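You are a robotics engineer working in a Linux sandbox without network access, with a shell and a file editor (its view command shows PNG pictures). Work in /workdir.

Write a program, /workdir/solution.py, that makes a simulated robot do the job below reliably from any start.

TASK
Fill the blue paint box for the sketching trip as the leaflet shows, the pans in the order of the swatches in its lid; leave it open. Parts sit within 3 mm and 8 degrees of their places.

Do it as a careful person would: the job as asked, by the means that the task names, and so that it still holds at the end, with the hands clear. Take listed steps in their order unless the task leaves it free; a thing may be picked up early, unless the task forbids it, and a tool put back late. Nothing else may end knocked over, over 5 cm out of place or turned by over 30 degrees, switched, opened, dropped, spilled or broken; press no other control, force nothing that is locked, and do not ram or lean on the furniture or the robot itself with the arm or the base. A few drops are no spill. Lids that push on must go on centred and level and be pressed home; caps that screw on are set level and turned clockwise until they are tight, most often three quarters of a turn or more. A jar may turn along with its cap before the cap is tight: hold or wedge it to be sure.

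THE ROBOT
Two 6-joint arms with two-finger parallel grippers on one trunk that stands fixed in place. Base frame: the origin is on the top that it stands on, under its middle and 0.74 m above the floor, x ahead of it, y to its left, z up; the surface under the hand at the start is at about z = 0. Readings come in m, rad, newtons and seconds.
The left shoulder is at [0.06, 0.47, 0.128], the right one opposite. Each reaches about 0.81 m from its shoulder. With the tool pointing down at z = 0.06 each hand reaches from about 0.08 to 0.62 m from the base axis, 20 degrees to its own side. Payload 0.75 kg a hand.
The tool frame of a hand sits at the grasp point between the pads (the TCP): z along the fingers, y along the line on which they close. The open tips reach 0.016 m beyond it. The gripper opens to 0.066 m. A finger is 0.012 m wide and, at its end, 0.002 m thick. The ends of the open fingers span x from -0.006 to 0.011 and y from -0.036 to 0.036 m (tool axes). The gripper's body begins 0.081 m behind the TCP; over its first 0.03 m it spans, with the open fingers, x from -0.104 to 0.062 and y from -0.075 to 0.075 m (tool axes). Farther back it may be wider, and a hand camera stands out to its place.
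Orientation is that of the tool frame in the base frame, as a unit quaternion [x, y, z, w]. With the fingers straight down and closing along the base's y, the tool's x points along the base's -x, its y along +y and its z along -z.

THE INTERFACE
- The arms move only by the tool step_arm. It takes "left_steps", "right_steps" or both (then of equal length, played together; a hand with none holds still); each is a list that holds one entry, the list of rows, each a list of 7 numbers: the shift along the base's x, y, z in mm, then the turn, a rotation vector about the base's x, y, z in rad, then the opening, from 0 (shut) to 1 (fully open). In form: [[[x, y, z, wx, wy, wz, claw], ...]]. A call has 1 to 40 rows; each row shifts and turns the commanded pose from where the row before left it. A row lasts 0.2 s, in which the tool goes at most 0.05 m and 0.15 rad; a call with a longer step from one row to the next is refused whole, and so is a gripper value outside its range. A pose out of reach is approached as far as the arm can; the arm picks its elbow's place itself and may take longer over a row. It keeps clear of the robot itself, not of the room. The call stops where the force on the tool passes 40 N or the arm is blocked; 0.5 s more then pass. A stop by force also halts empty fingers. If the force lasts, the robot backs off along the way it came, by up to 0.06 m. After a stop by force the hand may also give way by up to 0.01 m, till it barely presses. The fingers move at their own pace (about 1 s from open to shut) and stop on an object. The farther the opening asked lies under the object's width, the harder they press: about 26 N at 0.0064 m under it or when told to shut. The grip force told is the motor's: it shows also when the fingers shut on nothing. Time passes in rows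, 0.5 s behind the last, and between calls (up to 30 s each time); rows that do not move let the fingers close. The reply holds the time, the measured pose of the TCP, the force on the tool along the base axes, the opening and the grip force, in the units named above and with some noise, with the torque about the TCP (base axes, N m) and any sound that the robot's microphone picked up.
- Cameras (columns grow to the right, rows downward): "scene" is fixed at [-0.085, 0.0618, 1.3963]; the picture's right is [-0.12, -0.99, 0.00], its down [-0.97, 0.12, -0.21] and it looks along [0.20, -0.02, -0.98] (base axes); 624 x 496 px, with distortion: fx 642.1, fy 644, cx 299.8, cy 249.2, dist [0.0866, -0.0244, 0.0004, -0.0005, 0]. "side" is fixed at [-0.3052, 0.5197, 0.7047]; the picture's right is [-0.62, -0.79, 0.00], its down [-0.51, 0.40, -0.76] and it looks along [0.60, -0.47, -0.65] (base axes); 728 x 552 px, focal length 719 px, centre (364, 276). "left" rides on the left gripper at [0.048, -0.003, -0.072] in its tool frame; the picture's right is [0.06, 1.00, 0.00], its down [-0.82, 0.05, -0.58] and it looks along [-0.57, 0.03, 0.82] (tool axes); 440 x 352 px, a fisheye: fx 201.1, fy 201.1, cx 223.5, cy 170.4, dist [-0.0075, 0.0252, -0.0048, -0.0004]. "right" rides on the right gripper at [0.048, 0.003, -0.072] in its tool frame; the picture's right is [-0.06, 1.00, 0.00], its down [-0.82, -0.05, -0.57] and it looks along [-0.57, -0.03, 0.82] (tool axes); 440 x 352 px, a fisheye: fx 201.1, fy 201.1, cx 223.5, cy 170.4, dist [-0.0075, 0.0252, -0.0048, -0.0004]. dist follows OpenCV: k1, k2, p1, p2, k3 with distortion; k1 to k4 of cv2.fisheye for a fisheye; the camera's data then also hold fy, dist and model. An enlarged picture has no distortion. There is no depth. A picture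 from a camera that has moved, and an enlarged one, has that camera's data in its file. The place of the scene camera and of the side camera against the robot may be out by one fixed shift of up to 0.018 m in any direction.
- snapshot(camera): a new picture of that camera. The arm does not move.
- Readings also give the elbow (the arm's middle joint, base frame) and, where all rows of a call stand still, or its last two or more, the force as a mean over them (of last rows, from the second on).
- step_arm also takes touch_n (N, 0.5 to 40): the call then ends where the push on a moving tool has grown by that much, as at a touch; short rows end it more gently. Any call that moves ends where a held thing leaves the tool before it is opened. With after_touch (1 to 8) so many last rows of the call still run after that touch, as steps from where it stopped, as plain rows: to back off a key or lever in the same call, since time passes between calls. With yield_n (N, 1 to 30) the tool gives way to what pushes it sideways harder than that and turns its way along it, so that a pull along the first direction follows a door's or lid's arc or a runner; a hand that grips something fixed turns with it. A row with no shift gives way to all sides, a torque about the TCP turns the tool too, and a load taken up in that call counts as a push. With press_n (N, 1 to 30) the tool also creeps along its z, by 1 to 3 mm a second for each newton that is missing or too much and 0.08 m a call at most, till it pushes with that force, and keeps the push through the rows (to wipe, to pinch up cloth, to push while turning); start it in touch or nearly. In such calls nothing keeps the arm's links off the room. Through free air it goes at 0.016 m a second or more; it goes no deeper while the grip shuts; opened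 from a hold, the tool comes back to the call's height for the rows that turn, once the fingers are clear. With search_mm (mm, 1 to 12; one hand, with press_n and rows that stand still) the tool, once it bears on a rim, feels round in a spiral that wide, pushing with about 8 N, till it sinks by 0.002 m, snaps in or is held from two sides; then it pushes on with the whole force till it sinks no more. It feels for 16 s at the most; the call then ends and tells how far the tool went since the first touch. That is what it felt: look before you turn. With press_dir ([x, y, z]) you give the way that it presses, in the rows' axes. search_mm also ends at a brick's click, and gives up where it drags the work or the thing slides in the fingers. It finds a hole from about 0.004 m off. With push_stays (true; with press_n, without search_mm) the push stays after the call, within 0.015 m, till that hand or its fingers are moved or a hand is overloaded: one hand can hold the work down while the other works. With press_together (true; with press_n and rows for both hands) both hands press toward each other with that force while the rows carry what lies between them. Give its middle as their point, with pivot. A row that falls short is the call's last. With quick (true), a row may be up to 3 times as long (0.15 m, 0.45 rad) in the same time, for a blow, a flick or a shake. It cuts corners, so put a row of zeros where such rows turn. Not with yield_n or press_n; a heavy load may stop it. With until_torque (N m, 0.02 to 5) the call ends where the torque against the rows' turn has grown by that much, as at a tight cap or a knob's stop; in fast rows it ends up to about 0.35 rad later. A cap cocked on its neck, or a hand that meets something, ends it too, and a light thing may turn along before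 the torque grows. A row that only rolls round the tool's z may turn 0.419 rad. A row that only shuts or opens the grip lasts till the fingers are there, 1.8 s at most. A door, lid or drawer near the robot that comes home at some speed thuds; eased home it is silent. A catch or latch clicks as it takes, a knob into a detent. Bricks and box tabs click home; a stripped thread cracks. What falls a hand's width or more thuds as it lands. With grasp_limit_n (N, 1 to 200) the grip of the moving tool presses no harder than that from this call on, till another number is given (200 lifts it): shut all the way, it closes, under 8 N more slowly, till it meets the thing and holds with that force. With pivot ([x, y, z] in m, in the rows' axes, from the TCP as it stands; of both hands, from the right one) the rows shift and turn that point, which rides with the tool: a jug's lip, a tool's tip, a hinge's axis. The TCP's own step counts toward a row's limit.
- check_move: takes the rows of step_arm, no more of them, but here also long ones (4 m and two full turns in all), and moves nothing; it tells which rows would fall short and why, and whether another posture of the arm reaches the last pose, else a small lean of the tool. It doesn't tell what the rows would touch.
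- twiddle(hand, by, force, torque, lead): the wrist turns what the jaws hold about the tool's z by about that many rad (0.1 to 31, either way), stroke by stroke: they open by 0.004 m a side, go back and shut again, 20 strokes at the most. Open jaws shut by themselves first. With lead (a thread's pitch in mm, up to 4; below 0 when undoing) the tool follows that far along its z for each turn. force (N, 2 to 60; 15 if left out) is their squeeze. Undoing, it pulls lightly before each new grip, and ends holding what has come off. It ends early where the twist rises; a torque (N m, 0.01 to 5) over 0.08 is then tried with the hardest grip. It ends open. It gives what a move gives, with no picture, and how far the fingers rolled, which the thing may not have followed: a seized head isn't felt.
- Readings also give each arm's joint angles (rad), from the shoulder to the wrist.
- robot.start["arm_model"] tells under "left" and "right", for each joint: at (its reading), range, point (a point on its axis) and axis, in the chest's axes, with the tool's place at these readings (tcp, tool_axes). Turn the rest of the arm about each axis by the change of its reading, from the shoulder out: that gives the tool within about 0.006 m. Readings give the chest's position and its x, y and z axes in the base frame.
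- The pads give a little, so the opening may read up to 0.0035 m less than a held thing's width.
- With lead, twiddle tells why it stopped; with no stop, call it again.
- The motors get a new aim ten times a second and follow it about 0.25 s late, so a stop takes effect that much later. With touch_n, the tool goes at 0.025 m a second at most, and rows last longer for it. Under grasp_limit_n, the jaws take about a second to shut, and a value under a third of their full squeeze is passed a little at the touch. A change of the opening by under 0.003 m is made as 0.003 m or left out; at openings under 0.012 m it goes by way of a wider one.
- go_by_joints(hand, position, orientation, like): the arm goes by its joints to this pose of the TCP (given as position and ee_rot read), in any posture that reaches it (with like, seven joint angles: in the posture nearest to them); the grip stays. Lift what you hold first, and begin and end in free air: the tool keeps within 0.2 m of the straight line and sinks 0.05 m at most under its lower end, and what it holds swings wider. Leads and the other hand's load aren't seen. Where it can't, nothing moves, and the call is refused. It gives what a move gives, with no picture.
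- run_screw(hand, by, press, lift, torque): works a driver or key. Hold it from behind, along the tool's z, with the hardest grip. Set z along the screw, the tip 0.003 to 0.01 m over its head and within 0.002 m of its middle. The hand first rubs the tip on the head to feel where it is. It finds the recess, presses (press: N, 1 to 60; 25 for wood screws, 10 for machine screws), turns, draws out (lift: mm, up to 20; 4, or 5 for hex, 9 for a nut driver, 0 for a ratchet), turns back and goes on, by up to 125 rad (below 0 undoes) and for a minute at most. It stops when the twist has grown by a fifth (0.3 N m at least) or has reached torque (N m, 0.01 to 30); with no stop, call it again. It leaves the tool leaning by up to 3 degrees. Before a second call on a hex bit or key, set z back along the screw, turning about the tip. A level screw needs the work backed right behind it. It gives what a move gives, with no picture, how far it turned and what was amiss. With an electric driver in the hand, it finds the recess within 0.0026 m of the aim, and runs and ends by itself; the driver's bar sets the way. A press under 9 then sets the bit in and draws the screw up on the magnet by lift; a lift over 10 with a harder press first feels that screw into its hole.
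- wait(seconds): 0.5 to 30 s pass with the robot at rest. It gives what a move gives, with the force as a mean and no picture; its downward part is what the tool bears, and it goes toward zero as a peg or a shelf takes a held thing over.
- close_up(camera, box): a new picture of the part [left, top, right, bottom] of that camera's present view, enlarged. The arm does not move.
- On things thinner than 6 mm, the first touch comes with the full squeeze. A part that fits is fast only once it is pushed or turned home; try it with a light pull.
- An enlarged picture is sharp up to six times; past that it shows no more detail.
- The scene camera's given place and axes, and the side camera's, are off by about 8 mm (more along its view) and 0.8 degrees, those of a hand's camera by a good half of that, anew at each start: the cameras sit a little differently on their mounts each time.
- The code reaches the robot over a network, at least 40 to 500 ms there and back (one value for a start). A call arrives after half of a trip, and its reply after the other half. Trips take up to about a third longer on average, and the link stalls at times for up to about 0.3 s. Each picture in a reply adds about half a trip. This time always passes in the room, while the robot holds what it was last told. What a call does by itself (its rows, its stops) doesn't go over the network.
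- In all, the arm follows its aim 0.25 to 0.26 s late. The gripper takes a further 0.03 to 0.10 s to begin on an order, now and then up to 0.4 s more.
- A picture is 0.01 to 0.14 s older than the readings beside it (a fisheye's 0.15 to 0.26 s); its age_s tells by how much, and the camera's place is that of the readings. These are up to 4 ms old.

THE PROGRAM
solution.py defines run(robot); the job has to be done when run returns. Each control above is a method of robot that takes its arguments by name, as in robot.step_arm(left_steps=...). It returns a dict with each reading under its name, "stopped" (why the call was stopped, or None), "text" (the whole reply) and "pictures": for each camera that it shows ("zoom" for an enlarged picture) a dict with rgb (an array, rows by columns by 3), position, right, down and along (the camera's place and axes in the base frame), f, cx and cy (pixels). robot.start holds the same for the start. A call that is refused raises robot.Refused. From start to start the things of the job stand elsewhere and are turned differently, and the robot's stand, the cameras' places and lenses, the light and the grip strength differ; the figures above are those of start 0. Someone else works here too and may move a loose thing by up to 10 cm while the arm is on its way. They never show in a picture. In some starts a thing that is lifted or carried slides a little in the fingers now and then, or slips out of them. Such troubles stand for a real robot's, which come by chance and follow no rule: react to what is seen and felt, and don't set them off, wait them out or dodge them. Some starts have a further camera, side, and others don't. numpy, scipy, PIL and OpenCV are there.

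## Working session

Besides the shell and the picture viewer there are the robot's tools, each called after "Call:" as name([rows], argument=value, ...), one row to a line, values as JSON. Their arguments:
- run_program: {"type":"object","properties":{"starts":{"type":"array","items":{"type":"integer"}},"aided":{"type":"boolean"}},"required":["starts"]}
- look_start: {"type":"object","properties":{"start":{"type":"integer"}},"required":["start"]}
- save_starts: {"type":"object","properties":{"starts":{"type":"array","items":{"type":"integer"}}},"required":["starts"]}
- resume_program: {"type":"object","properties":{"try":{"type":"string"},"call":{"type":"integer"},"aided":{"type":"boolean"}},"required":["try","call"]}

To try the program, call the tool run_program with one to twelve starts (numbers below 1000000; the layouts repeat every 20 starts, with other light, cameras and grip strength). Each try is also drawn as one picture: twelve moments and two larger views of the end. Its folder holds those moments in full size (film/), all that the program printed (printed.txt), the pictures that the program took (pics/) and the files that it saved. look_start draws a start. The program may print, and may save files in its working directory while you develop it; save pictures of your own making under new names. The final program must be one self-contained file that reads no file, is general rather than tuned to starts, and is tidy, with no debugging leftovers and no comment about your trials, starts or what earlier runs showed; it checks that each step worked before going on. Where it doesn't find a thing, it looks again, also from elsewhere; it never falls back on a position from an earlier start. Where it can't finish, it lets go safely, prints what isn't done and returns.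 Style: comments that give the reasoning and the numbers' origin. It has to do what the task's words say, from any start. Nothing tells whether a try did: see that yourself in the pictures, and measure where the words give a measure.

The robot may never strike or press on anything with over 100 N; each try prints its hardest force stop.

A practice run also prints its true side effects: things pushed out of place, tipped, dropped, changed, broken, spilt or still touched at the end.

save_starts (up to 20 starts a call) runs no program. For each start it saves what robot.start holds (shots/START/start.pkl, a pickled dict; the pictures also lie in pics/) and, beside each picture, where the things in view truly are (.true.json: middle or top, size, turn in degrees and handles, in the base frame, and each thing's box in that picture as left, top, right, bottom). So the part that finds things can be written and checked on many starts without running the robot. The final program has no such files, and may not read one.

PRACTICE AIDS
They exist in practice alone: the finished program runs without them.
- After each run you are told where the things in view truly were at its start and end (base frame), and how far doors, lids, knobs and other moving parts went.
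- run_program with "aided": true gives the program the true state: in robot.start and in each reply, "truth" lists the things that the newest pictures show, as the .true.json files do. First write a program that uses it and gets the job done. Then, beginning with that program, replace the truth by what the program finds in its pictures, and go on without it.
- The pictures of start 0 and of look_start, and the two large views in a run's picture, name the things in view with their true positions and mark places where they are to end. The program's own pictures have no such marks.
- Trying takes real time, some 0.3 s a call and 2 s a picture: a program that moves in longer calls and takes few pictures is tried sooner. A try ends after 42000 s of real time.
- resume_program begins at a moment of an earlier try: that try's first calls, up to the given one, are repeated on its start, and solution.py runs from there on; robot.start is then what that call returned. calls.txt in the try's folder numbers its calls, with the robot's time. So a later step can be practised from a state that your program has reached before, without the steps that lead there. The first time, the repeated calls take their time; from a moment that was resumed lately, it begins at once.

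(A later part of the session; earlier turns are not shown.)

```bash
cd /workdir; ls; wc -l src/*; cat build.py
```

```text
build.py
dev
pics
runs
shots
solution.py
src
start0
   77 src/10_geometry.py
  219 src/20_views.py
   65 src/30_box.py
  103 src/40_kinematics.py
  259 src/50_parts.py
  186 src/60_arm.py
  120 src/70_room.py
  446 src/80_job.py
 1475 total
import sys,glob
s=''.join(open(f).read().rstrip('\n')+'\n\n\n' for f in sorted(glob.glob('/workdir/src/[0-9]*.py'))).rstrip('\n')+'\n'
clean=''.join(l for l in s.splitlines(True) if '#DBG' not in l)
open('/workdir/dev/lib.py','w').write(clean)
if sys.argv[1:]==['-']: open('/workdir/solution.py','w').write(clean)
elif len(sys.argv)>1:
    for f in sys.argv[1:]: s+='\n\n'+open(f).read()
    open('/workdir/solution.py','w').write(s)
```

```bash
cd /workdir; cat src/10_geometry.py src/20_views.py
```

```text
"""Fill the paint box as the leaflet shows."""
import cv2
import numpy as np
from scipy.optimize import least_squares, linear_sum_assignment
from scipy.spatial.transform import Rotation

# ---------------------------------------------------------------------------
# Geometry. Lengths are in mm, angles in rad, poses are 4 x 4 matrices.
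# ---------------------------------------------------------------------------

DEG = np.pi / 180
UP = np.array([0.0, 0.0, 1.0])


def pose(shift=(0, 0, 0), turn=(0, 0, 0)):
    """The pose with this origin and this rotation vector."""
    T = np.eye(4)
    T[:3, :3] = cv2.Rodrigues(np.array(turn, float))[0]
    T[:3, 3] = shift
    return T


def flat(x, y, z, yaw):
    """The pose of a thing that stands upright."""
    return pose((x, y, z), (0, 0, yaw))


def inv(T):
    return np.linalg.inv(T)


def apply(T, points):
    return np.asarray(points, float) @ T[:3, :3].T + T[:3, 3]


def moved(T, shift):
    """T shifted along the world's axes."""
    return pose(shift) @ T


def turn_of(T):
    return Rotation.from_matrix(T[:3, :3]).as_rotvec()


def twist_of(T):
    """Shift and rotation vector of a pose as six numbers."""
    return np.r_[T[:3, 3], turn_of(T)]


def yaw_of(T):
    return np.arctan2(T[1, 0] - T[0, 1], T[0, 0] + T[1, 1])


def upright(T, z):
    """T without its tilt, at this height."""
    return flat(T[0, 3], T[1, 3], z, yaw_of(T))


def tilt_of(T):
    return np.arccos(np.clip(T[2, 2], -1, 1))


def wrap(angle, period=2 * np.pi):
    return (angle + period / 2) % period - period / 2


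def norm(v):
    return np.linalg.norm(v, axis=-1)


def unit(v):
    return v / (norm(v)[..., None] + 1e-12)


def block_corners(x, y, z):
    """The eight corners of a cuboid, given by its three ranges."""
    return np.array([(a, b, c) for a in x for b in y for c in z], float)
# ---------------------------------------------------------------------------
# Pictures, and fitting the edges of a known shape to them.
# ---------------------------------------------------------------------------

class View:
    """A picture together with its lens and the camera's pose in the world."""

    def __init__(self, picture, camera=None):
        self.rgb = np.asarray(picture["rgb"], np.float32)
        self.focal = np.array([picture["f"], picture.get("fy", picture["f"])])
        self.centre = np.array([picture["cx"], picture["cy"]])
        self.dist = picture.get("dist")
        self.fisheye = picture.get("model") == "fisheye"
        axes = np.array([picture[k] for k in ("right", "down", "along")], float).T
        self.told = pose(1000 * np.array(picture["position"]), Rotation.from_matrix(axes).as_rotvec())
        self.camera = self.told if camera is None else camera
        self.hidden = np.zeros(self.rgb.shape[:2], np.uint8)

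    def project(self, points):
        """Pixels of world points; far outside the picture for points behind the lens."""
        p = (np.asarray(points, float) - self.camera[:3, 3]) @ self.camera[:3, :3]
        xy, z = p[..., :2], p[..., 2:]
        k = self.dist
        if self.fisheye:
            r = norm(xy)[..., None] + 1e-9
            a = np.arctan2(r, z)
            xy = xy / r * a * (1 + a**2 * (k[0] + a**2 * (k[1] + a**2 * (k[2] + a**2 * k[3]))))
        else:
            xy = xy / np.maximum(z, 1.0)
            if k is not None:
                # The two tangential terms come to under a pixel and are left out.
                r2 = np.minimum(norm(xy)[..., None] ** 2, 1.0)
                xy = xy * (1 + r2 * (k[0] + r2 * (k[1] + r2 * k[4])))
        return np.where(z > 1.0, xy * self.focal + self.centre, -1e4)

    def sees(self, pixels):
        """Which pixels lie in the picture and are not known to be covered."""
        h, w = self.hidden.shape
        x, y = np.moveaxis(np.rint(pixels), -1, 0)
        inside = (x > 0) & (x < w - 1) & (y > 0) & (y < h - 1)
        return inside & (self.hidden[np.clip(y, 0, h - 1).astype(int), np.clip(x, 0, w - 1).astype(int)] == 0)

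    def hide(self, points, margin=3):
        """Mark what lies behind the convex body with these corners as covered."""
        pixels = self.project(points)
        if np.abs(pixels).max() < 9e3:
            hull = cv2.convexHull(np.rint(pixels).astype(np.int32))
            cv2.fillConvexPoly(self.hidden, hull, 1)
            cv2.polylines(self.hidden, [hull], True, 1, 2 * margin)

    def colours(self, points):
        """The colours at those of the world points that can be seen."""
        pixels = self.project(points)
        x, y = np.rint(pixels[self.sees(pixels)]).astype(int).T
        return self.rgb[y, x]

    def from_above(self, xs, ys, z):
        """The picture redrawn on the level plane z, at xs (columns) and ys (rows), and where it is seen."""
        x, y = np.meshgrid(xs, ys)
        pixels = self.project(np.stack([x, y, np.full(x.shape, z)], -1)).astype(np.float32)
        return cv2.remap(self.rgb, pixels, None, cv2.INTER_LINEAR), self.sees(pixels)


def rect_edges(centre, size, inset=1.5, spacing=2.5):
    """Edge samples round a level rectangle, as rows of point, direction and outward normal."""
    rows = []
    for axis in (0, 1):
        along, across = np.eye(3)[axis], np.eye(3)[1 - axis]
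        half = size[axis] / 2 - inset
        for side in (-1, 1):
            for s in np.linspace(-half, half, max(3, int(size[axis] / spacing))):
                rows.append([centre + s * along + side * size[1 - axis] / 2 * across, along, side * across])
    return np.array(rows)


def ring_edges(centre, diameter, count=40):
    """The same round a level circle."""
    a = np.arange(count) * 2 * np.pi / count
    out = np.c_[np.cos(a), np.sin(a), 0 * a]
    return np.stack([centre + out * diameter / 2, np.cross(UP, out), out], 1)


def block_creases(size, top, radius, inset):
    """Samples along the edges of a rounded cuboid's core: point, direction and the normals of both faces."""
    core, rows = np.array(size) / 2 - radius, []
    for axis in np.flatnonzero(core > inset):
        along, a, b = np.roll(np.eye(3), -axis, 0)
        for s in np.linspace(-1, 1, int(2 * core[axis])) * (core[axis] - inset):
            rows += [[UP * (top - size[2] / 2) + s * along + (i * a + j * b) * core, along, i * a, j * b]
                     for i in (-1, 1) for j in (-1, 1)]
    return np.array(rows)


def outline(creases, radius, eye):
    """The edge samples of those creases, rounded with this radius, that bound the body as seen from eye."""
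    point, along, a, b = np.moveaxis(creases, 1, 0)
    out = unit(np.cross(along, point - eye))
    out *= np.sign((out * (a + b)).sum(1))[:, None]
    return np.stack([point + radius * out, along, out], 1)[((out * a).sum(1) > 0) & ((out * b).sum(1) > 0)]


def inward(edges):
    """The same edges with their bright side inside."""
    return edges * np.array([1, 1, -1])[:, None]


def find_edges(view, image, T, edges, reach, innermost=False):
    """Look across each predicted edge for the nearest, or the innermost, clear rise of `image`.

    `image` is scaled so that a rise of 1 is a clear edge; in one with three channels,
    any change of colour counts as a rise. Gives the samples that found an edge, the
    pixels found, the directions across, the weights, and how many samples were in sight.
    """
    point = apply(T, edges[:, 0])
    pixel = view.project(point)
    along = unit(view.project(point + 0.3 * edges[:, 1] @ T[:3, :3].T) - pixel)
    across = along[:, ::-1] * (1, -1)
    side = ((view.project(point + 0.3 * edges[:, 2] @ T[:3, :3].T) - pixel) * across).sum(1)
    across *= np.sign(side)[:, None]
    steps = np.arange(-reach - 1.5, reach + 1.51, 0.5)
    path = pixel[:, None] + across[:, None] * steps[:, None]
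    profile = np.mean([cv2.remap(image, (path + d * along[:, None]).astype(np.float32), None, cv2.INTER_LINEAR)
                       for d in (-1.5, 0, 1.5)], 0)
    seen = view.sees(path)
    rise = profile[:, 4:] - profile[:, :-4]
    if rise.ndim == 3:
        rise = norm(rise)
    before, here, after = rise[:, :-2], rise[:, 1:-1], rise[:, 2:]
    steps = steps[3:-3]
    peak = (here >= before) & (here > after) & seen[:, :-6] & seen[:, 6:]
    # All clear edges count alike, so that the nearest one wins, not the strongest.
    strength = np.minimum(here, 1.0) * peak
    if innermost:
        strength *= np.cumsum(strength == 1, 1) - (strength == 1) == 0
        i, k = np.arange(len(edges)), np.argmax(strength, 1)
    else:
        i, k = np.arange(len(edges)), np.argmax(strength * np.exp(-(steps / reach) ** 2), 1)
    a, b, c = before[i, k], here[i, k], after[i, k]
    offset = steps[k] + 0.25 * (a - c) / np.minimum(a - 2 * b + c, -1e-9)
    ok = strength[i, k] > 0.2
    found = pixel + across * offset[:, None]
    return edges[ok, 0], found[ok], across[ok], strength[i, k][ok], view.sees(pixel).sum()


class Fit:
    """A fitted pose, the share of the edge samples in sight that agree with it, and their number."""

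    def __init__(self, T, share=0.0, count=0):
        self.pose, self.share, self.count = T, share, count


def fit_edges(view, image, edges, start, prior, spread, reaches, innermost=False):
    """Move a pose from `start` till the shape's edges lie on those in the picture.

    edges: the samples, or a function that gives them for the camera's place in the shape's frame.
    prior, spread: the expected pose and its six standard deviations in its own axes.
    reaches: the search width in pixels for each round, from wide to narrow.
    """
    spread = np.asarray(spread, float)
    x = twist_of(inv(prior) @ start)
    nudges = np.diag([0.02] * 3 + [2e-4] * 3)

    def pose_at(v):
        return prior @ pose(v[:3], v[3:])

    for reach in reaches:
        T = pose_at(x)
        samples = edges(apply(inv(T), view.camera[:3, 3])) if callable(edges) else edges
        points, found, across, weight, in_sight = find_edges(view, image, T, samples, reach, innermost)
        if len(weight) < 8:
            return Fit(start)

        def misses(v):
            return ((view.project(apply(pose_at(v), points)) - found) * across).sum(1)

        miss = misses(x)
        slope = np.stack([(misses(x + d) - miss) / d.sum() for d in nudges], 1)
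        step = np.zeros(6)
        # Reweighted least squares with a shrinking tolerance. Neighbouring samples err
        # together, so each counts as no better than a third of the search width.
        for tolerance in np.array([1, 0.7, 0.5, 0.35, 0.35, 0.35]) * reach:
            w = weight / (1 + ((miss + slope @ step) / tolerance) ** 2) ** 2 / (reach / 3) ** 2
            step = -np.linalg.solve((slope.T * w) @ slope + np.diag(spread**-2), (slope.T * w) @ miss + x / spread**2)
        x = x + step
    count = int((np.abs(misses(x)) < max(0.8, 0.3 * reaches[-1])).sum())
    return Fit(pose_at(x), count / max(1, in_sight), count)


def paleness(view):
    """The weakest colour channel: high on white, low on paint and in shade.

    A unit is 6 % of the brightest thing nearby, so light and exposure drop out.
    """
    pale = cv2.GaussianBlur(view.rgb, (0, 0), 0.7).min(2)
    return pale / cv2.GaussianBlur(cv2.dilate(pale, np.ones((41, 41))) + 20, (0, 0), 15) / 0.06


def colourfulness(view):
    """All three channels, with a change of 8 % as the unit."""
    return np.log(cv2.GaussianBlur(view.rgb, (0, 0), 1.2) + 20) / 0.08


def best_match(layers, templates, angles):
    """Slide and turn templates over feature layers; the best summed response and its angle per pixel."""
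    size = templates[0].shape[0]
    best = np.full(layers[0].shape, -np.inf, np.float32)
    best_angle = np.zeros(layers[0].shape, np.float32)
    for angle in angles:
        turn = cv2.getRotationMatrix2D(((size - 1) / 2,) * 2, -angle / DEG, 1)
        score = sum(cv2.filter2D(layer.astype(np.float32), -1, cv2.warpAffine(template, turn, (size, size)),
                                 borderType=cv2.BORDER_CONSTANT) for layer, template in zip(layers, templates))
        best_angle[score > best] = angle
        best = np.maximum(best, score)
    return best, best_angle


def mean_of(mask):
    """The template that takes the mean over a mask."""
    return mask / mask.sum()
```

```bash
cd /workdir; cat src/30_box.py src/40_kinematics.py
```

```text
# ---------------------------------------------------------------------------
# The paint box. Its frame lies in the middle of the white insert's top, with x
# along the hinge to the right and y toward the hinge. The sizes were measured
# in enlarged pictures.
# ---------------------------------------------------------------------------

BOX_TOP = 16.0
INSERT_SIZE = (214.0, 144.0)
CARD_CENTRE, CARD_SIZE = np.array([0.0, 153.0, -13.0]), (190.0, 120.0)
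BOX_OUTLINE = ((-110.0, 110.0), (-75.0, 228.0))       # with the open lid
SWATCHES = np.array([(-74.3 + 29.7 * i, y, CARD_CENTRE[2]) for y in (179.5, 127.0) for i in range(6)])
PAN_POCKETS = [(-90.0 + 24 * i, y) for y in (50.0, 2.0) for i in range(6)]
CUP_POCKETS = [(80.0, 48.0), (80.0, 4.0)]
BLOCK_POCKET, ERASER_POCKET = (54.0, -48.0), (89.0, -48.0)
PEN_POCKET, BRUSH_POCKET = (-37.0, -34.0), (-37.0, -58.0)

# Every pocket is darker than the top round it; the insert and the card are lighter than their frames.
INSERT_CORNERS = block_corners((-110, 0, 110), (-75, 0, 75), (0,))
INSERT_RIM = rect_edges(np.zeros(3), INSERT_SIZE)
BLUE_FRAMES = np.vstack([INSERT_RIM, rect_edges(CARD_CENTRE, CARD_SIZE)])
INSERT_EDGES = np.vstack(
    [rect_edges(np.r_[p, 0], (20.0, 31.0)) for p in PAN_POCKETS]
    + [ring_edges(np.r_[p, 0], 37.2) for p in CUP_POCKETS]
    + [rect_edges(np.r_[BLOCK_POCKET, 0], (23.4, 41.4)), rect_edges(np.r_[ERASER_POCKET, 0], (19.4, 37.4))]
    + [rect_edges(np.r_[p, 0], (132.3, 11.6)) for p in (PEN_POCKET, BRUSH_POCKET)]
    + [inward(INSERT_RIM)])


def blueness(rgb):
    """Near 1 on the box's blue and 0 on white, wood and black, whatever the exposure."""
    r, _, b = np.moveaxis(cv2.GaussianBlur(rgb, (0, 0), 0.7), -1, 0)
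    return np.clip((b - r - 6) / (b + r + 30) / 0.2, 0, 1)


def search_box(view, xs, ys):
    """The box's rough pose: a blue frame with a pale card in it, next to a pale insert on darker wood."""
    cell = xs[1] - xs[0]
    rgb, seen = view.from_above(xs, ys, BOX_TOP)
    pale = np.clip(np.log((rgb.min(2) + 1) / np.median(rgb.min(2)[seen] + 1)) / 0.4, 0, 1)
    grid = np.arange(-int(270 / cell), int(270 / cell) + 1) * cell
    x, y = np.meshgrid(grid, grid)

    def within(centre, size, margin=0):
        return 1.0 * ((abs(x - centre[0]) < size[0] / 2 + margin) & (abs(y - centre[1]) < size[1] / 2 + margin))

    insert, card = within((0, 0), INSERT_SIZE), within(CARD_CENTRE, CARD_SIZE)
    lid_frame = within(CARD_CENTRE, CARD_SIZE, 15) - card
    surround = within((0, 0), INSERT_SIZE, 20) - insert
    templates = [mean_of(lid_frame) - mean_of(card), (mean_of(insert) - mean_of(surround) + mean_of(card)) / 2]
    score, angle = best_match([blueness(rgb) * seen, pale * seen], templates, np.arange(0, 360, 3) * DEG)
    i, j = np.unravel_index(np.argmax(score), score.shape)
    return flat(xs[j], ys[i], BOX_TOP, angle[i, j])


def rough_box(view, guess, spread, reaches):
    """The box's pose to about a pixel, in a picture that shows most of it.

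    The pockets repeat every 24 mm, so the blue frames, which don't, come first. A wide
    search can stray, so narrower ones are tried too, and the pockets decide.
    """
    blue, pale, fits = 2 * blueness(view.rgb), paleness(view), []
    for first in range(len(reaches)):
        start = fit_edges(view, blue, BLUE_FRAMES, guess, guess, spread, reaches[first:]).pose
        fits.append(fit_edges(view, pale, INSERT_EDGES, start, guess, spread, (3, 2, 1.5)))
    return max(fits, key=lambda fit: fit.count)
# ---------------------------------------------------------------------------
# The arms' kinematics, from the arm model in robot.start.
# ---------------------------------------------------------------------------

UPPER_ARM, FOREARM, HAND = np.array([60.0, 0.0, 300.0]), 300.0, 199.7
UPPER_LENGTH, UPPER_BEND = np.hypot(60, 300), np.arctan2(60, 300)
JOINT_RANGE = np.array([(-3.05, 3.05), (-1.815, 1.222), (0.035, 3.107), (-3.05, 3.05), (-1.83, 2.2), (-3.05, 3.05)])
DOWN = pose(turn=(0, np.pi, 0))       # fingers down, closing along the world's y
TIP = pose((3.3, 0.0, 16.0))          # the middle between the fingertips, which are 10 mm wide


def turn_y(a):
    c, s = np.cos(a), np.sin(a)
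    return np.array([[c, 0, s], [0, 1, 0], [-s, 0, c]])


def turn_z(a):
    c, s = np.cos(a), np.sin(a)
    return np.array([[c, -s, 0], [s, c, 0], [0, 0, 1]])


def tool_pose(tip, yaw=0.0, lean=0.0):
    """The tool with its fingertips at this point, turned by yaw and leaning about its closing line."""
    return flat(*tip, yaw) @ DOWN @ pose(turn=(0, lean, 0)) @ inv(TIP)


class Kinematics:
    """One arm: the ideal chain that the readings follow, and the errors that the real one has.

    The errors are six joint offsets, three sags (shoulder, elbow and wrist give way with
    the load on them), the shoulder's place in the world, and the hand camera's place and
    turn on its mount.
    """

    ERROR_SPREAD = np.r_[[0.03, 0.02, 0.02, 0.05, 0.05, 0.05], [0.02] * 3, [25, 25, 1], [0.4] * 3, [0.008] * 3]

    def __init__(self, side, mount):
        self.sign = -1 if side == "left" else 1       # the left arm's roll joints count the other way
        self.shoulder = np.array([60.0, -470.0 * self.sign, 128.0])
        self.told_mount = mount                       # the camera on the tool, as the pictures state it
        self.seen_mount = mount                       # and as the fingertips in its picture show it
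        self.errors = np.zeros(18)

    def forward(self, q):
        s, T = self.sign, np.eye(4)
        waist = turn_z(s * q[0])
        forearm = waist @ turn_y(q[1] + q[2])
        T[:3, :3] = forearm @ turn_z(s * q[3]) @ turn_y(q[4]) @ turn_z(s * q[5])
        T[:3, 3] = self.shoulder + waist @ turn_y(q[1]) @ UPPER_ARM + FOREARM * forearm[:, 2] + HAND * T[:3, 2]
        return T

    def inverse(self, T):
        """Joint angles with the elbow up; out of reach, the elbow's angle is that of a straight arm."""
        s = self.sign
        wrist = T[:3, 3] - HAND * T[:3, 2] - self.shoulder
        azimuth = np.arctan2(wrist[1], wrist[0])
        cosine = (wrist @ wrist - UPPER_LENGTH**2 - FOREARM**2) / (2 * UPPER_LENGTH * FOREARM)
        bend = np.arccos(np.clip(cosine, -1, 1))
        upper = (np.arctan2(np.hypot(wrist[0], wrist[1]), wrist[2])
                 - np.arctan2(FOREARM * np.sin(bend), UPPER_LENGTH + FOREARM * np.cos(bend)))
        M = (turn_z(azimuth) @ turn_y(upper + bend)).T @ T[:3, :3]
        return np.array([s * azimuth, upper - UPPER_BEND, bend + UPPER_BEND, s * np.arctan2(M[1, 2], M[0, 2]),
                         np.arccos(np.clip(M[2, 2], -1, 1)), s * np.arctan2(M[2, 1], -M[2, 0])])

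    @staticmethod
    def load(q):
        """The weight's moment about shoulder, elbow and wrist, up to a factor (m of lever)."""
        wrist = 0.05 * np.sin(q[1] + q[2] + q[4])
        elbow = wrist + 0.21 * np.sin(q[1] + q[2])
        return np.array([elbow + 0.306 * np.sin(q[1] + UPPER_BEND), elbow, wrist])

    def offsets(self, q, errors):
        offsets = errors[:6].copy()
        offsets[[1, 2, 4]] += errors[6:9] * self.load(q)
        return offsets

    def true_tool(self, q, errors=None):
        """Where the tool really is at these joint readings."""
        errors = self.errors if errors is None else errors
        return moved(self.forward(q + self.offsets(q, errors)), errors[9:12])

    def readings_for(self, T):
        """The joint readings at which the tool really is at T."""
        q = self.inverse(moved(T, -self.errors[9:12]))
        return q - self.offsets(q - self.offsets(q, self.errors), self.errors)

    def mount(self, errors=None):
        errors = self.errors if errors is None else errors
        return TIP @ pose(errors[12:15], errors[15:]) @ inv(TIP) @ self.seen_mount

    def calibrate(self, sightings):
        """Fit the errors to pairs of joint readings and true camera poses; gives the misfits in mm."""
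        def misfits(errors):
            mount = self.mount(errors)
            # Compared at the tool, where it matters. 0.1 degree weighs as much as 0.4 mm.
            return np.array([twist_of(inv(camera @ inv(mount)) @ self.true_tool(q, errors))
                             for q, camera in sightings]) * ([1] * 3 + [230] * 3)

        def residuals(x):
            return np.r_[misfits(x * self.ERROR_SPREAD).ravel() / 0.4, x]

        self.errors = least_squares(residuals, self.errors / self.ERROR_SPREAD).x * self.ERROR_SPREAD
        return norm(misfits(self.errors))
```

```bash
cd /workdir; cat src/50_parts.py src/60_arm.py
```

```text
# ---------------------------------------------------------------------------
# The parts. A part's frame lies in the middle of its underside and has the
# box's axes once the part is in its place. Sizes and colours were measured in
# enlarged pictures.
# ---------------------------------------------------------------------------

WOOD = np.array([185.0, 142.0, 97.0])       # the table; pictures are balanced so that it has this colour
PATCH = block_corners(np.linspace(-4, 4, 5), np.linspace(-6, 6, 7), (0,))


def wood_colour(rgb):
    """The table's colour among these pixels."""
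    r, g, b = rgb.reshape(-1, 3).T + 1.0
    woody = (g / r > 0.6) & (g / r < 0.92) & (b / g > 0.45) & (b / g < 0.9) & (r > 50)
    return np.median(rgb.reshape(-1, 3)[woody], 0) if woody.sum() > 300 else WOOD


def tint(rgb):
    """Two numbers for hue and saturation, and a small one for brightness, which shade changes."""
    r, g, b = np.moveaxis(np.asarray(rgb, np.float32), -1, 0)
    total = r + g + b + 40
    return np.stack([(r - 2 * g + b) / total, (r - b) / total, 0.15 * np.log(total)], -1)


def likeness(rgb, colour):
    """1 where the picture has this colour, falling to 0 where it is as far from it as the table."""
    return np.clip(1 - norm(tint(rgb) - tint(colour)) / norm(tint(WOOD) - tint(colour)), 0, 1)


def paint_mismatch(seen, swatch):
    """How unlike a swatch a paint looks. Paint is glossy, which adds up to 15 % of white light."""
    light = (np.asarray(swatch) / 255) ** 2.2 + np.linspace(0, 0.15, 7)[:, None] * (1, 1, 1.15)
    return norm(tint(np.minimum(255 * light ** (1 / 2.2), 265)) - tint(seen)).min()


class Shape:
    """A kind of part: how it is found, measured, gripped and put in. By default a cuboid of one colour."""

    name, size, colour = "", None, None
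    period = np.pi          # it looks the same when turned by this
    rest_height = 0.0       # of its underside, where it lies ready
    depth = 6.0             # of its pocket
    tip_height = 6.0        # of the fingertips on it: about level with the insert once it is in
    force = 12.0            # N
    least_score = 0.4       # for a find from above
    cell = 1.6              # mm per pixel of the top view in which it is sought
    innermost = True        # it has no edges inside its outline
    starts = [(0, 0, 0)]    # shifts from which its outline is sought

    def distance(self, x, y):
        """Distance from the outline as seen from above, below zero inside."""
        return np.maximum(abs(x) - self.size[0] / 2, abs(y) - self.size[1] / 2)

    def corners(self, margin=0.0):
        x, y, z = self.size
        return block_corners((-x / 2 - margin, x / 2 + margin), (-y / 2 - margin, y / 2 + margin), (0, z))

    def foot(self):
        """Points round its underside."""
        return self.corners()[::2]

    def pattern(self, rgb, x, y):
        """Feature layers of a top view, and their templates."""
        d = self.distance(x, y)
        return [likeness(rgb, self.colour)], [mean_of(d < -1) - mean_of((d > 2) & (d < 9))]

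    def image(self, view):
        """What rises at its outline. Green against red and blue is the same on wood, white and black."""
        own = tint(self.colour)[0]
        return -np.sign(own) * tint(cv2.GaussianBlur(view.rgb, (0, 0), 1.4))[..., 0] / 0.025

    def edges(self, eye, width):
        """Its outline as seen from eye, when it is this wide between the fingers."""
        size = (self.size[0], min(width, self.size[1]), self.size[2])
        return outline(block_creases(size, size[2], 1.9, 1.0), 1.9, eye)

    def measure(self, view, guess, spread, width=np.inf):
        """Its pose in a close view, where the guess is good to about 4 mm."""
        image = self.image(view)
        scale = view.focal[0] / norm(view.camera[:3, 3] - guess[:3, 3])
        widest = scale * (6 if self.innermost else 2)
        fits = [fit_edges(view, image, lambda eye: self.edges(eye, width), guess @ pose(shift), guess, spread,
                          [*np.geomspace(max(widest, 5), 4, 5), 3], self.innermost) for shift in self.starts]
        return max(fits, key=lambda fit: fit.count)

    def grips(self):
        """Where along its x the fingers may close on it, with the tool's yaw: across its length."""
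        return [(0.0, 0.0), (0.0, np.pi)]

    def alike(self):
        """The turns after which it fits its pocket all the same."""
        return [0.0, np.pi]

    def low_corners(self):
        """Which corner may lead the way into the pocket."""
        return [(-1, 1), (-1, -1), (1, 1), (1, -1)]

    def slope(self):
        """Its tilt on the way in, along x and y: 2.2 mm across each side, which still leaves it room in the pocket."""
        return 2.2 / np.array(self.size[:2])


class Pan(Shape):
    name, size, cell, tip_height = "pan", (19.0, 30.0, 12.0), 0.8, 5.5
    paint = block_creases((17.25, 28.05, 0.6), 12.0, 0.0, 2.0)

    def pattern(self, rgb, x, y):
        # Whatever the paint, a thin white rim runs round it.
        pale = np.log(rgb.min(2) + 30)
        ridge = np.minimum(cv2.morphologyEx(pale, cv2.MORPH_TOPHAT, np.ones((5, 5))), 0.3) / 0.3
        d = self.distance(x, y) + 0.5
        return [ridge], [mean_of(abs(d) < 0.6) - mean_of((abs(d) > 2) & (abs(d) < 5))]

    def image(self, view):
        return np.log(cv2.GaussianBlur(view.rgb, (0, 0), 1.2).min(2) + 30) / 0.06

    def edges(self, eye, width):
        # The paint's border shows against the rim, whatever lies behind the pan.
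        return outline(self.paint, 0.0, eye)


class Cup(Shape):
    name, size, colour, period, cell = "cup", (36.0, 36.0, 22.0), (125, 127, 125), 0.0, 0.8
    depth, tip_height, force, least_score = 12.0, 12.0, 8.0, 0.5
    innermost, starts = False, block_corners((-3, 0, 3), (-3, 0, 3), (0,))
    rim = np.vstack([ring_edges(UP * 22, diameter, 60) for diameter in (36.0, 31.3)])

    def distance(self, x, y):
        return np.hypot(x, y) - self.size[0] / 2

    def foot(self):
        return ring_edges(np.zeros(3), self.size[0], 16)[:, 0]

    def pattern(self, rgb, x, y):
        # A grey disc with a light rim.
        d = self.distance(x, y)
        pale = np.log(rgb.min(2) + 30)
        ridge = np.minimum(cv2.morphologyEx(pale, cv2.MORPH_TOPHAT, np.ones((7, 7))), 0.2) / 0.2
        return ([likeness(rgb, self.colour), ridge],
                [(mean_of(d < -1) - mean_of((d > 4) & (d < 12))) / 2,
                 (mean_of(abs(d + 1) < 0.8) - mean_of(abs(abs(d + 1) - 4) < 1.5)) / 2])

    def image(self, view):
        return colourfulness(view)

    def edges(self, eye, width):
        return self.rim

    def grips(self):
        return [(0.0, yaw) for yaw in np.arange(0, 360, 30) * DEG]

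    def alike(self):
        return np.arange(0, 360, 30) * DEG


class Block(Shape):
    name, size, colour = "blotting block", (22.0, 40.0, 20.0), (232, 190, 50)
    depth, tip_height, force, least_score = 11.0, 10.0, 6.0, 0.5


class Eraser(Shape):
    name, size, colour, least_score = "eraser", (18.0, 36.0, 14.0), (235, 140, 125), 0.3


class Pen(Shape):
    name, size, colour, period = "pen", (130.0, 9.8, 9.8), (42, 40, 38), 2 * np.pi
    rest_height, depth, tip_height, force = 8.0, 4.5, 2.0, 20.0
    mark_colour, mark_span, mark_borders = (230, 115, 30), (23.0, 28.0), (24.6, 27.6)
    innermost, starts = False, block_corners((-4, -2, 0, 2, 4), (-2.5, 0, 2.5), (0,))

    def pattern(self, rgb, x, y):
        # A thin bar, with a mark of another colour that tells its ends apart.
        bar = self.distance(x, y) < -1.5
        mark = bar & (x > self.mark_span[0]) & (x < self.mark_span[1])
        body = bar & ~mark
        flanks = (abs(abs(y) - 11) < 3.5) & (abs(x) < self.size[0] / 2)
        beyond = (abs(abs(x) - self.size[0] / 2 - 7) < 5) & (abs(y) < 4)
        return ([likeness(rgb, self.colour), likeness(rgb, self.mark_colour)],
                [0.85 * mean_of(body) - 0.7 * mean_of(flanks) - 0.15 * mean_of(beyond),
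                 0.15 * (mean_of(mark) - mean_of(body))])

    def image(self, view):
        return colourfulness(view)

    def edges(self, eye, width):
        # Its two sides, its rounded ends, and the borders of its mark where they face the camera.
        x, y = np.eye(3)[:2]
        radius, rounding = self.size[1] / 2, 2.0
        out = np.roll(ring_edges(np.zeros(3), 2.0, 36)[:, 0], 1, 1)
        round_it, along = np.cross(x, out), np.broadcast_to(x, out.shape)
        sides = np.array([[s * x, x, k * y, k * y] for s in np.linspace(-60, 60, 50) for k in (-1, 1)])
        ends = np.vstack([np.stack([k * (self.size[0] / 2 - rounding) * x + (radius - rounding) * out,
                                    round_it, out, k * along], 1) for k in (-1, 1)])
        eye = eye - UP * radius
        facing = out @ unit(eye * (0, 1, 1)) > 0.45
        marks = [np.stack([s * x + radius * out, round_it, along], 1)[facing] for s in self.mark_borders]
        edges = np.vstack([outline(sides, radius, eye), outline(ends, rounding, eye), *marks])
        edges[:, 0] += UP * radius
        return edges

    def grips(self):
        # Its middle lies sunk in a rest 70 mm wide, so it is taken near an end, with the camera looking along it.
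        return [(50.0, np.pi), (-50.0, 0.0)]

    def alike(self):
        return [0.0]

    def low_corners(self):
        # Being round, it finds the middle of its groove by itself.
        return [(-1, 0), (1, 0)]

    def slope(self):
        return np.array([3.0 / self.size[0], 0.0])


class Brush(Pen):
    name, colour = "brush", (45, 95, 62)
    mark_colour, mark_span, mark_borders = (165, 122, 38), (2.1, 65.0), (2.1,)


PAN, CUP, BLOCK, ERASER, PEN, BRUSH = SHAPES = Pan(), Cup(), Block(), Eraser(), Pen(), Brush()


class Find:
    """Something on the table that looks like a part."""

    def __init__(self, shape, T, score=1.0, colour=None):
        self.shape, self.pose, self.score, self.colour = shape, T, score, colour

    def repeats(self, other, within):
        return self.shape is other.shape and norm(self.pose[:2, 3] - other.pose[:2, 3]) < within

    def distance(self, points):
        """How far points are from it, sideways or above."""
        x, y, z = apply(inv(self.pose), points).T
        return np.maximum(self.shape.distance(x, y), z - self.shape.size[2])


def spot(view, shapes, centre, radius):
    """Look for these shapes round a point of the table."""
    finds = []
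    for shape in shapes:
        cell = shape.cell
        xs, ys = (np.arange(c - radius, c + radius, cell) for c in centre[:2])
        rgb, seen = view.from_above(xs, ys, shape.rest_height + shape.size[2])
        if not seen.any():
            continue
        rgb = rgb * (WOOD / wood_colour(rgb[seen][::7])).astype(np.float32)
        rgb[~seen] = WOOD
        span = np.hypot(*shape.size[:2])
        half = int((span / 2 + 14) / cell)
        x, y = np.meshgrid(*[np.arange(-half, half + 1) * cell] * 2)
        # From one angle to the next, the far corner moves by two cells.
        score, angle = best_match(*shape.pattern(rgb, x, y), np.arange(0, shape.period + 1e-6, 4 * cell / span))
        peaks = (score == cv2.dilate(score, np.ones((half, half)))) & (score > shape.least_score) & seen
        for i, j in zip(*np.nonzero(peaks)):
            colour = np.median(rgb[max(i - 6, 0):i + 7, max(j - 6, 0):j + 7].reshape(-1, 3), 0)
            finds.append(Find(shape, flat(xs[j], ys[i], shape.rest_height, angle[i, j]), score[i, j], colour))
    return finds
# ---------------------------------------------------------------------------
# Moving one arm, and looking with its camera.
# ---------------------------------------------------------------------------

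FULL_OPENING = 66.0
FINGER_GAP = 4.5       # between an open finger and a part: twice what the arm lands off at worst
FAST, SLOW, CREEP = 40.0, 10.0, 4.0       # mm per row of 0.2 s


class Trouble(Exception):
    """A step didn't work out; the caller decides how to go on."""


# Points on the gripper, in the tool's frame: the rail, the camera, the bracket opposite, the wrist.
HAND_POINTS = np.vstack([
    block_corners((-28, 0, 28), (-75, -38, 0, 38, 75), (-81, -125)),
    block_corners((45, 66), (-16, 16), (-62, -110)),
    block_corners((-65, -104), (-28, 28), (-81, -140)),
    block_corners((-40, 0, 40), (-45, 0, 45), (-170, -230)),
    block_corners((-12, 18), (-55, 55), (-35,)),
])


def fingertip_points(opening):
    """Points on the outside of both fingers' last 15 mm, in the tool's frame."""
    return np.array([(x, side * (opening / 2 + y), z) for z, y in ((16, 2.5), (11, 5.5), (6, 8.5), (1, 11.5))
                     for x in (-3, 3.3, 10) for side in (-1, 1)])


def finger_corners(opening, side):
    """A hull round one finger in the tool's frame: a wedge from the tip back to the rail."""
    sections = ((16, (-2, 9), 2.5), (-6, (-6, 13), 16), (-30, (-11, 18), 36), (-62, (-18, 24), 36))
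    return np.array([(x, side * (opening / 2 + y), z) for z, xs, thick in sections for x in xs for y in (0, thick)])


def fingertip_edges(opening):
    """The outline of the fingers' inner faces toward the tip, where the camera sees past them."""
    end, flank = np.array([1.0, 0, 0]), unit(np.array([-0.178, 0, -1.0]))
    rows = []
    for y in (-opening / 2, opening / 2):
        corner = np.array([-1.7, y, 16.0])
        rows += [[corner + s * end, end, UP] for s in np.linspace(1, 9, 12)]
        rows += [[corner + s * flank, flank, -end] for s in np.linspace(2, 30, 20)]
    return np.array(rows)


class Arm:
    """The joints are soft and stick: each follows its command only beyond a dead band.

    So every move starts from the readings, and where a joint turns round, the command
    first crosses that band.
    """

    def __init__(self, robot, side):
        self.robot, self.side, self.reply = robot, side, robot.start
        self.lens = View(robot.start["pictures"][side])
        self.kin = Kinematics(side, inv(self.read_pose()) @ self.lens.told)
        self.way = np.zeros(6)              # the direction in which each joint last moved
        self.goal = self.joints()           # where the last move should have ended
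        self.asked_opening = FULL_OPENING
        self.held = self.hold = None        # the shape between the fingers, and the tool's pose in its frame

    def read_pose(self):
        return pose(1000 * np.array(self.reply[self.side + "_position"]),
                    Rotation.from_quat(self.reply[self.side + "_ee_rot"]).as_rotvec())

    def joints(self):
        return self.kin.inverse(self.read_pose())

    def tool(self):
        return self.kin.true_tool(self.joints())

    def opening(self):
        return 1000 * self.reply[self.side + "_gripper_width"]

    def reach_margin(self, T):
        """How far (rad) the joints would be from their ends, a straight elbow and a straight wrist."""
        q = self.kin.readings_for(T)
        return min((q - JOINT_RANGE[:, 0]).min(), (JOINT_RANGE[:, 1] - q).min(), q[2] - UPPER_BEND - 0.3, q[4] - 0.3)

    def command_for(self, q, way):
        """The command under which the joints come to rest at q, having moved in these directions.

        The bands' half widths were measured by rocking each joint. The shoulder's grows
        with its load, and gravity shifts it by about its own half width.
        """
        band = np.array([0.0025, 0.001 + 0.034 * abs(self.kin.load(q)[0]), 0.0055, 0.0028, 0.0022, 0.0028])
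        return self.kin.forward(q + (way - np.eye(6)[1]) * band)

    def between(self, q0, q1, step):
        """Joint angles along the straight line, turning as the joints would, so that none passes its end."""
        p0, p1 = self.kin.forward(q0)[:3, 3], self.kin.forward(q1)[:3, 3]
        count = int(max(norm(p1 - p0) / step, abs(q1 - q0).max() / (step / 300))) + 1
        path = []
        for s in np.arange(1, count) / count:
            T = self.kin.forward(q0 + s * (q1 - q0))
            T[:3, 3] = p0 + s * (p1 - p0)
            path.append(self.kin.inverse(T))
        return path + [q1]

    def send(self, rows, **options):
        rows = [[*map(float, row), self.asked_opening / FULL_OPENING] for row in rows]
        for first in range(0, len(rows), 40):
            self.reply = self.robot.step_arm(**{self.side + "_steps": [rows[first:first + 40]]}, **options)
            if self.reply["stopped"]:
                raise Trouble(f"the {self.side} arm was stopped: {self.reply['stopped']}")

    def move(self, *legs, touching=False):
        """Take the true tool through poses, each given with its speed.

        While it touches something, it goes on from its last goal, so that the push doesn't pile up.
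        """
        q = self.goal if touching else self.joints()
        command, rows = self.command_for(q, self.way), []
        for T, step in legs:
            for q_next in self.between(q, self.kin.readings_for(T), step):
                self.way = np.where(abs(q_next - q) > 5e-4, np.sign(q_next - q), self.way)
                q, before, command = q_next, command, self.command_for(q_next, self.way)
                row = np.r_[command[:3, 3] - before[:3, 3], turn_of(command @ inv(before))]
                pieces = int(max(norm(row[:3]) / 49, norm(row[3:]) / 0.148)) + 1
                rows += [row / pieces] * pieces
            if step > SLOW:
                rows.append(np.zeros(6))       # or the lagging arm would cut the corner
        self.goal = q
        self.send(rows)

    def miss(self, T):
        """How far the fingertips are from where T has them."""
        return (self.tool() @ TIP - T @ TIP)[:3, 3]

    def descend(self, T, heights):
        """Come down over T in stages. Joints that keep turning one way follow best, and each stage corrects the last."""
        for height in heights:
            self.move((moved(T, UP * height), CREEP))

    def open_to(self, opening):
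        self.asked_opening = min(opening, FULL_OPENING)
        self.send([np.zeros(6)])

    def grip(self, shape, T):
        """Close on the part that lies at T; the fingers push it to their middle."""
        self.asked_opening = 0.0
        self.send([np.zeros(6)] * 2, grasp_limit_n=shape.force)
        self.held, self.hold = shape, inv(T) @ self.tool()

    def holds(self):
        """Whether the opening fits the part. Sponge gives by up to a quarter."""
        return self.held is not None and 0.7 * self.held.size[1] < self.opening() < self.held.size[1] + 2.5

    def held_pose(self):
        return self.tool() @ inv(self.hold)

    def release(self):
        self.open_to(self.held.size[1] + 2 * FINGER_GAP)
        self.held = None

    def look(self, points=None, margin=6):
        """The hand camera's whole picture, or the part of it round these world points, enlarged."""
        if points is None:
            picture = self.robot.snapshot(camera=self.side)["pictures"][self.side]
        else:
            self.lens.camera = self.tool() @ self.kin.mount()
            # Enlarged pictures have a plain lens, which stretches too much beyond this range.
            pixels = np.clip(self.lens.project(points), (90, 15), (355, 260))
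            box = np.r_[pixels.min(0) - margin, pixels.max(0) + margin]
            picture = self.robot.close_up(camera=self.side, box=box.tolist())["pictures"]["zoom"]
        view = View(picture)
        view.joints = self.kin.inverse(view.told @ inv(self.kin.told_mount))
        view.tool = self.kin.true_tool(view.joints)
        view.camera = view.tool @ self.kin.mount()
        for side in (-1, 1):
            view.hide(apply(view.tool, finger_corners(self.opening(), side)))
        return view

    def find_fingertips(self):
        """Learn where the camera sits from where the open fingers are in its picture."""
        edges = fingertip_edges(self.opening())
        view = self.look(apply(self.tool(), edges[:, 0]), margin=22)
        view.hidden[:] = 0
        light = cv2.GaussianBlur(view.rgb, (0, 0), 0.8).max(2)
        black = np.percentile(light, 8) + 10
        image = np.clip(light / black, 1.2, 2.4) / 0.4
        fit = fit_edges(view, image, edges, view.tool, view.tool, [6, 4, 8] + [1e-4] * 3, (40, 25, 12, 6, 3, 2))
        if fit.share > 0.6:
            self.kin.seen_mount = inv(fit.pose) @ view.camera
        return fit.share > 0.6
```

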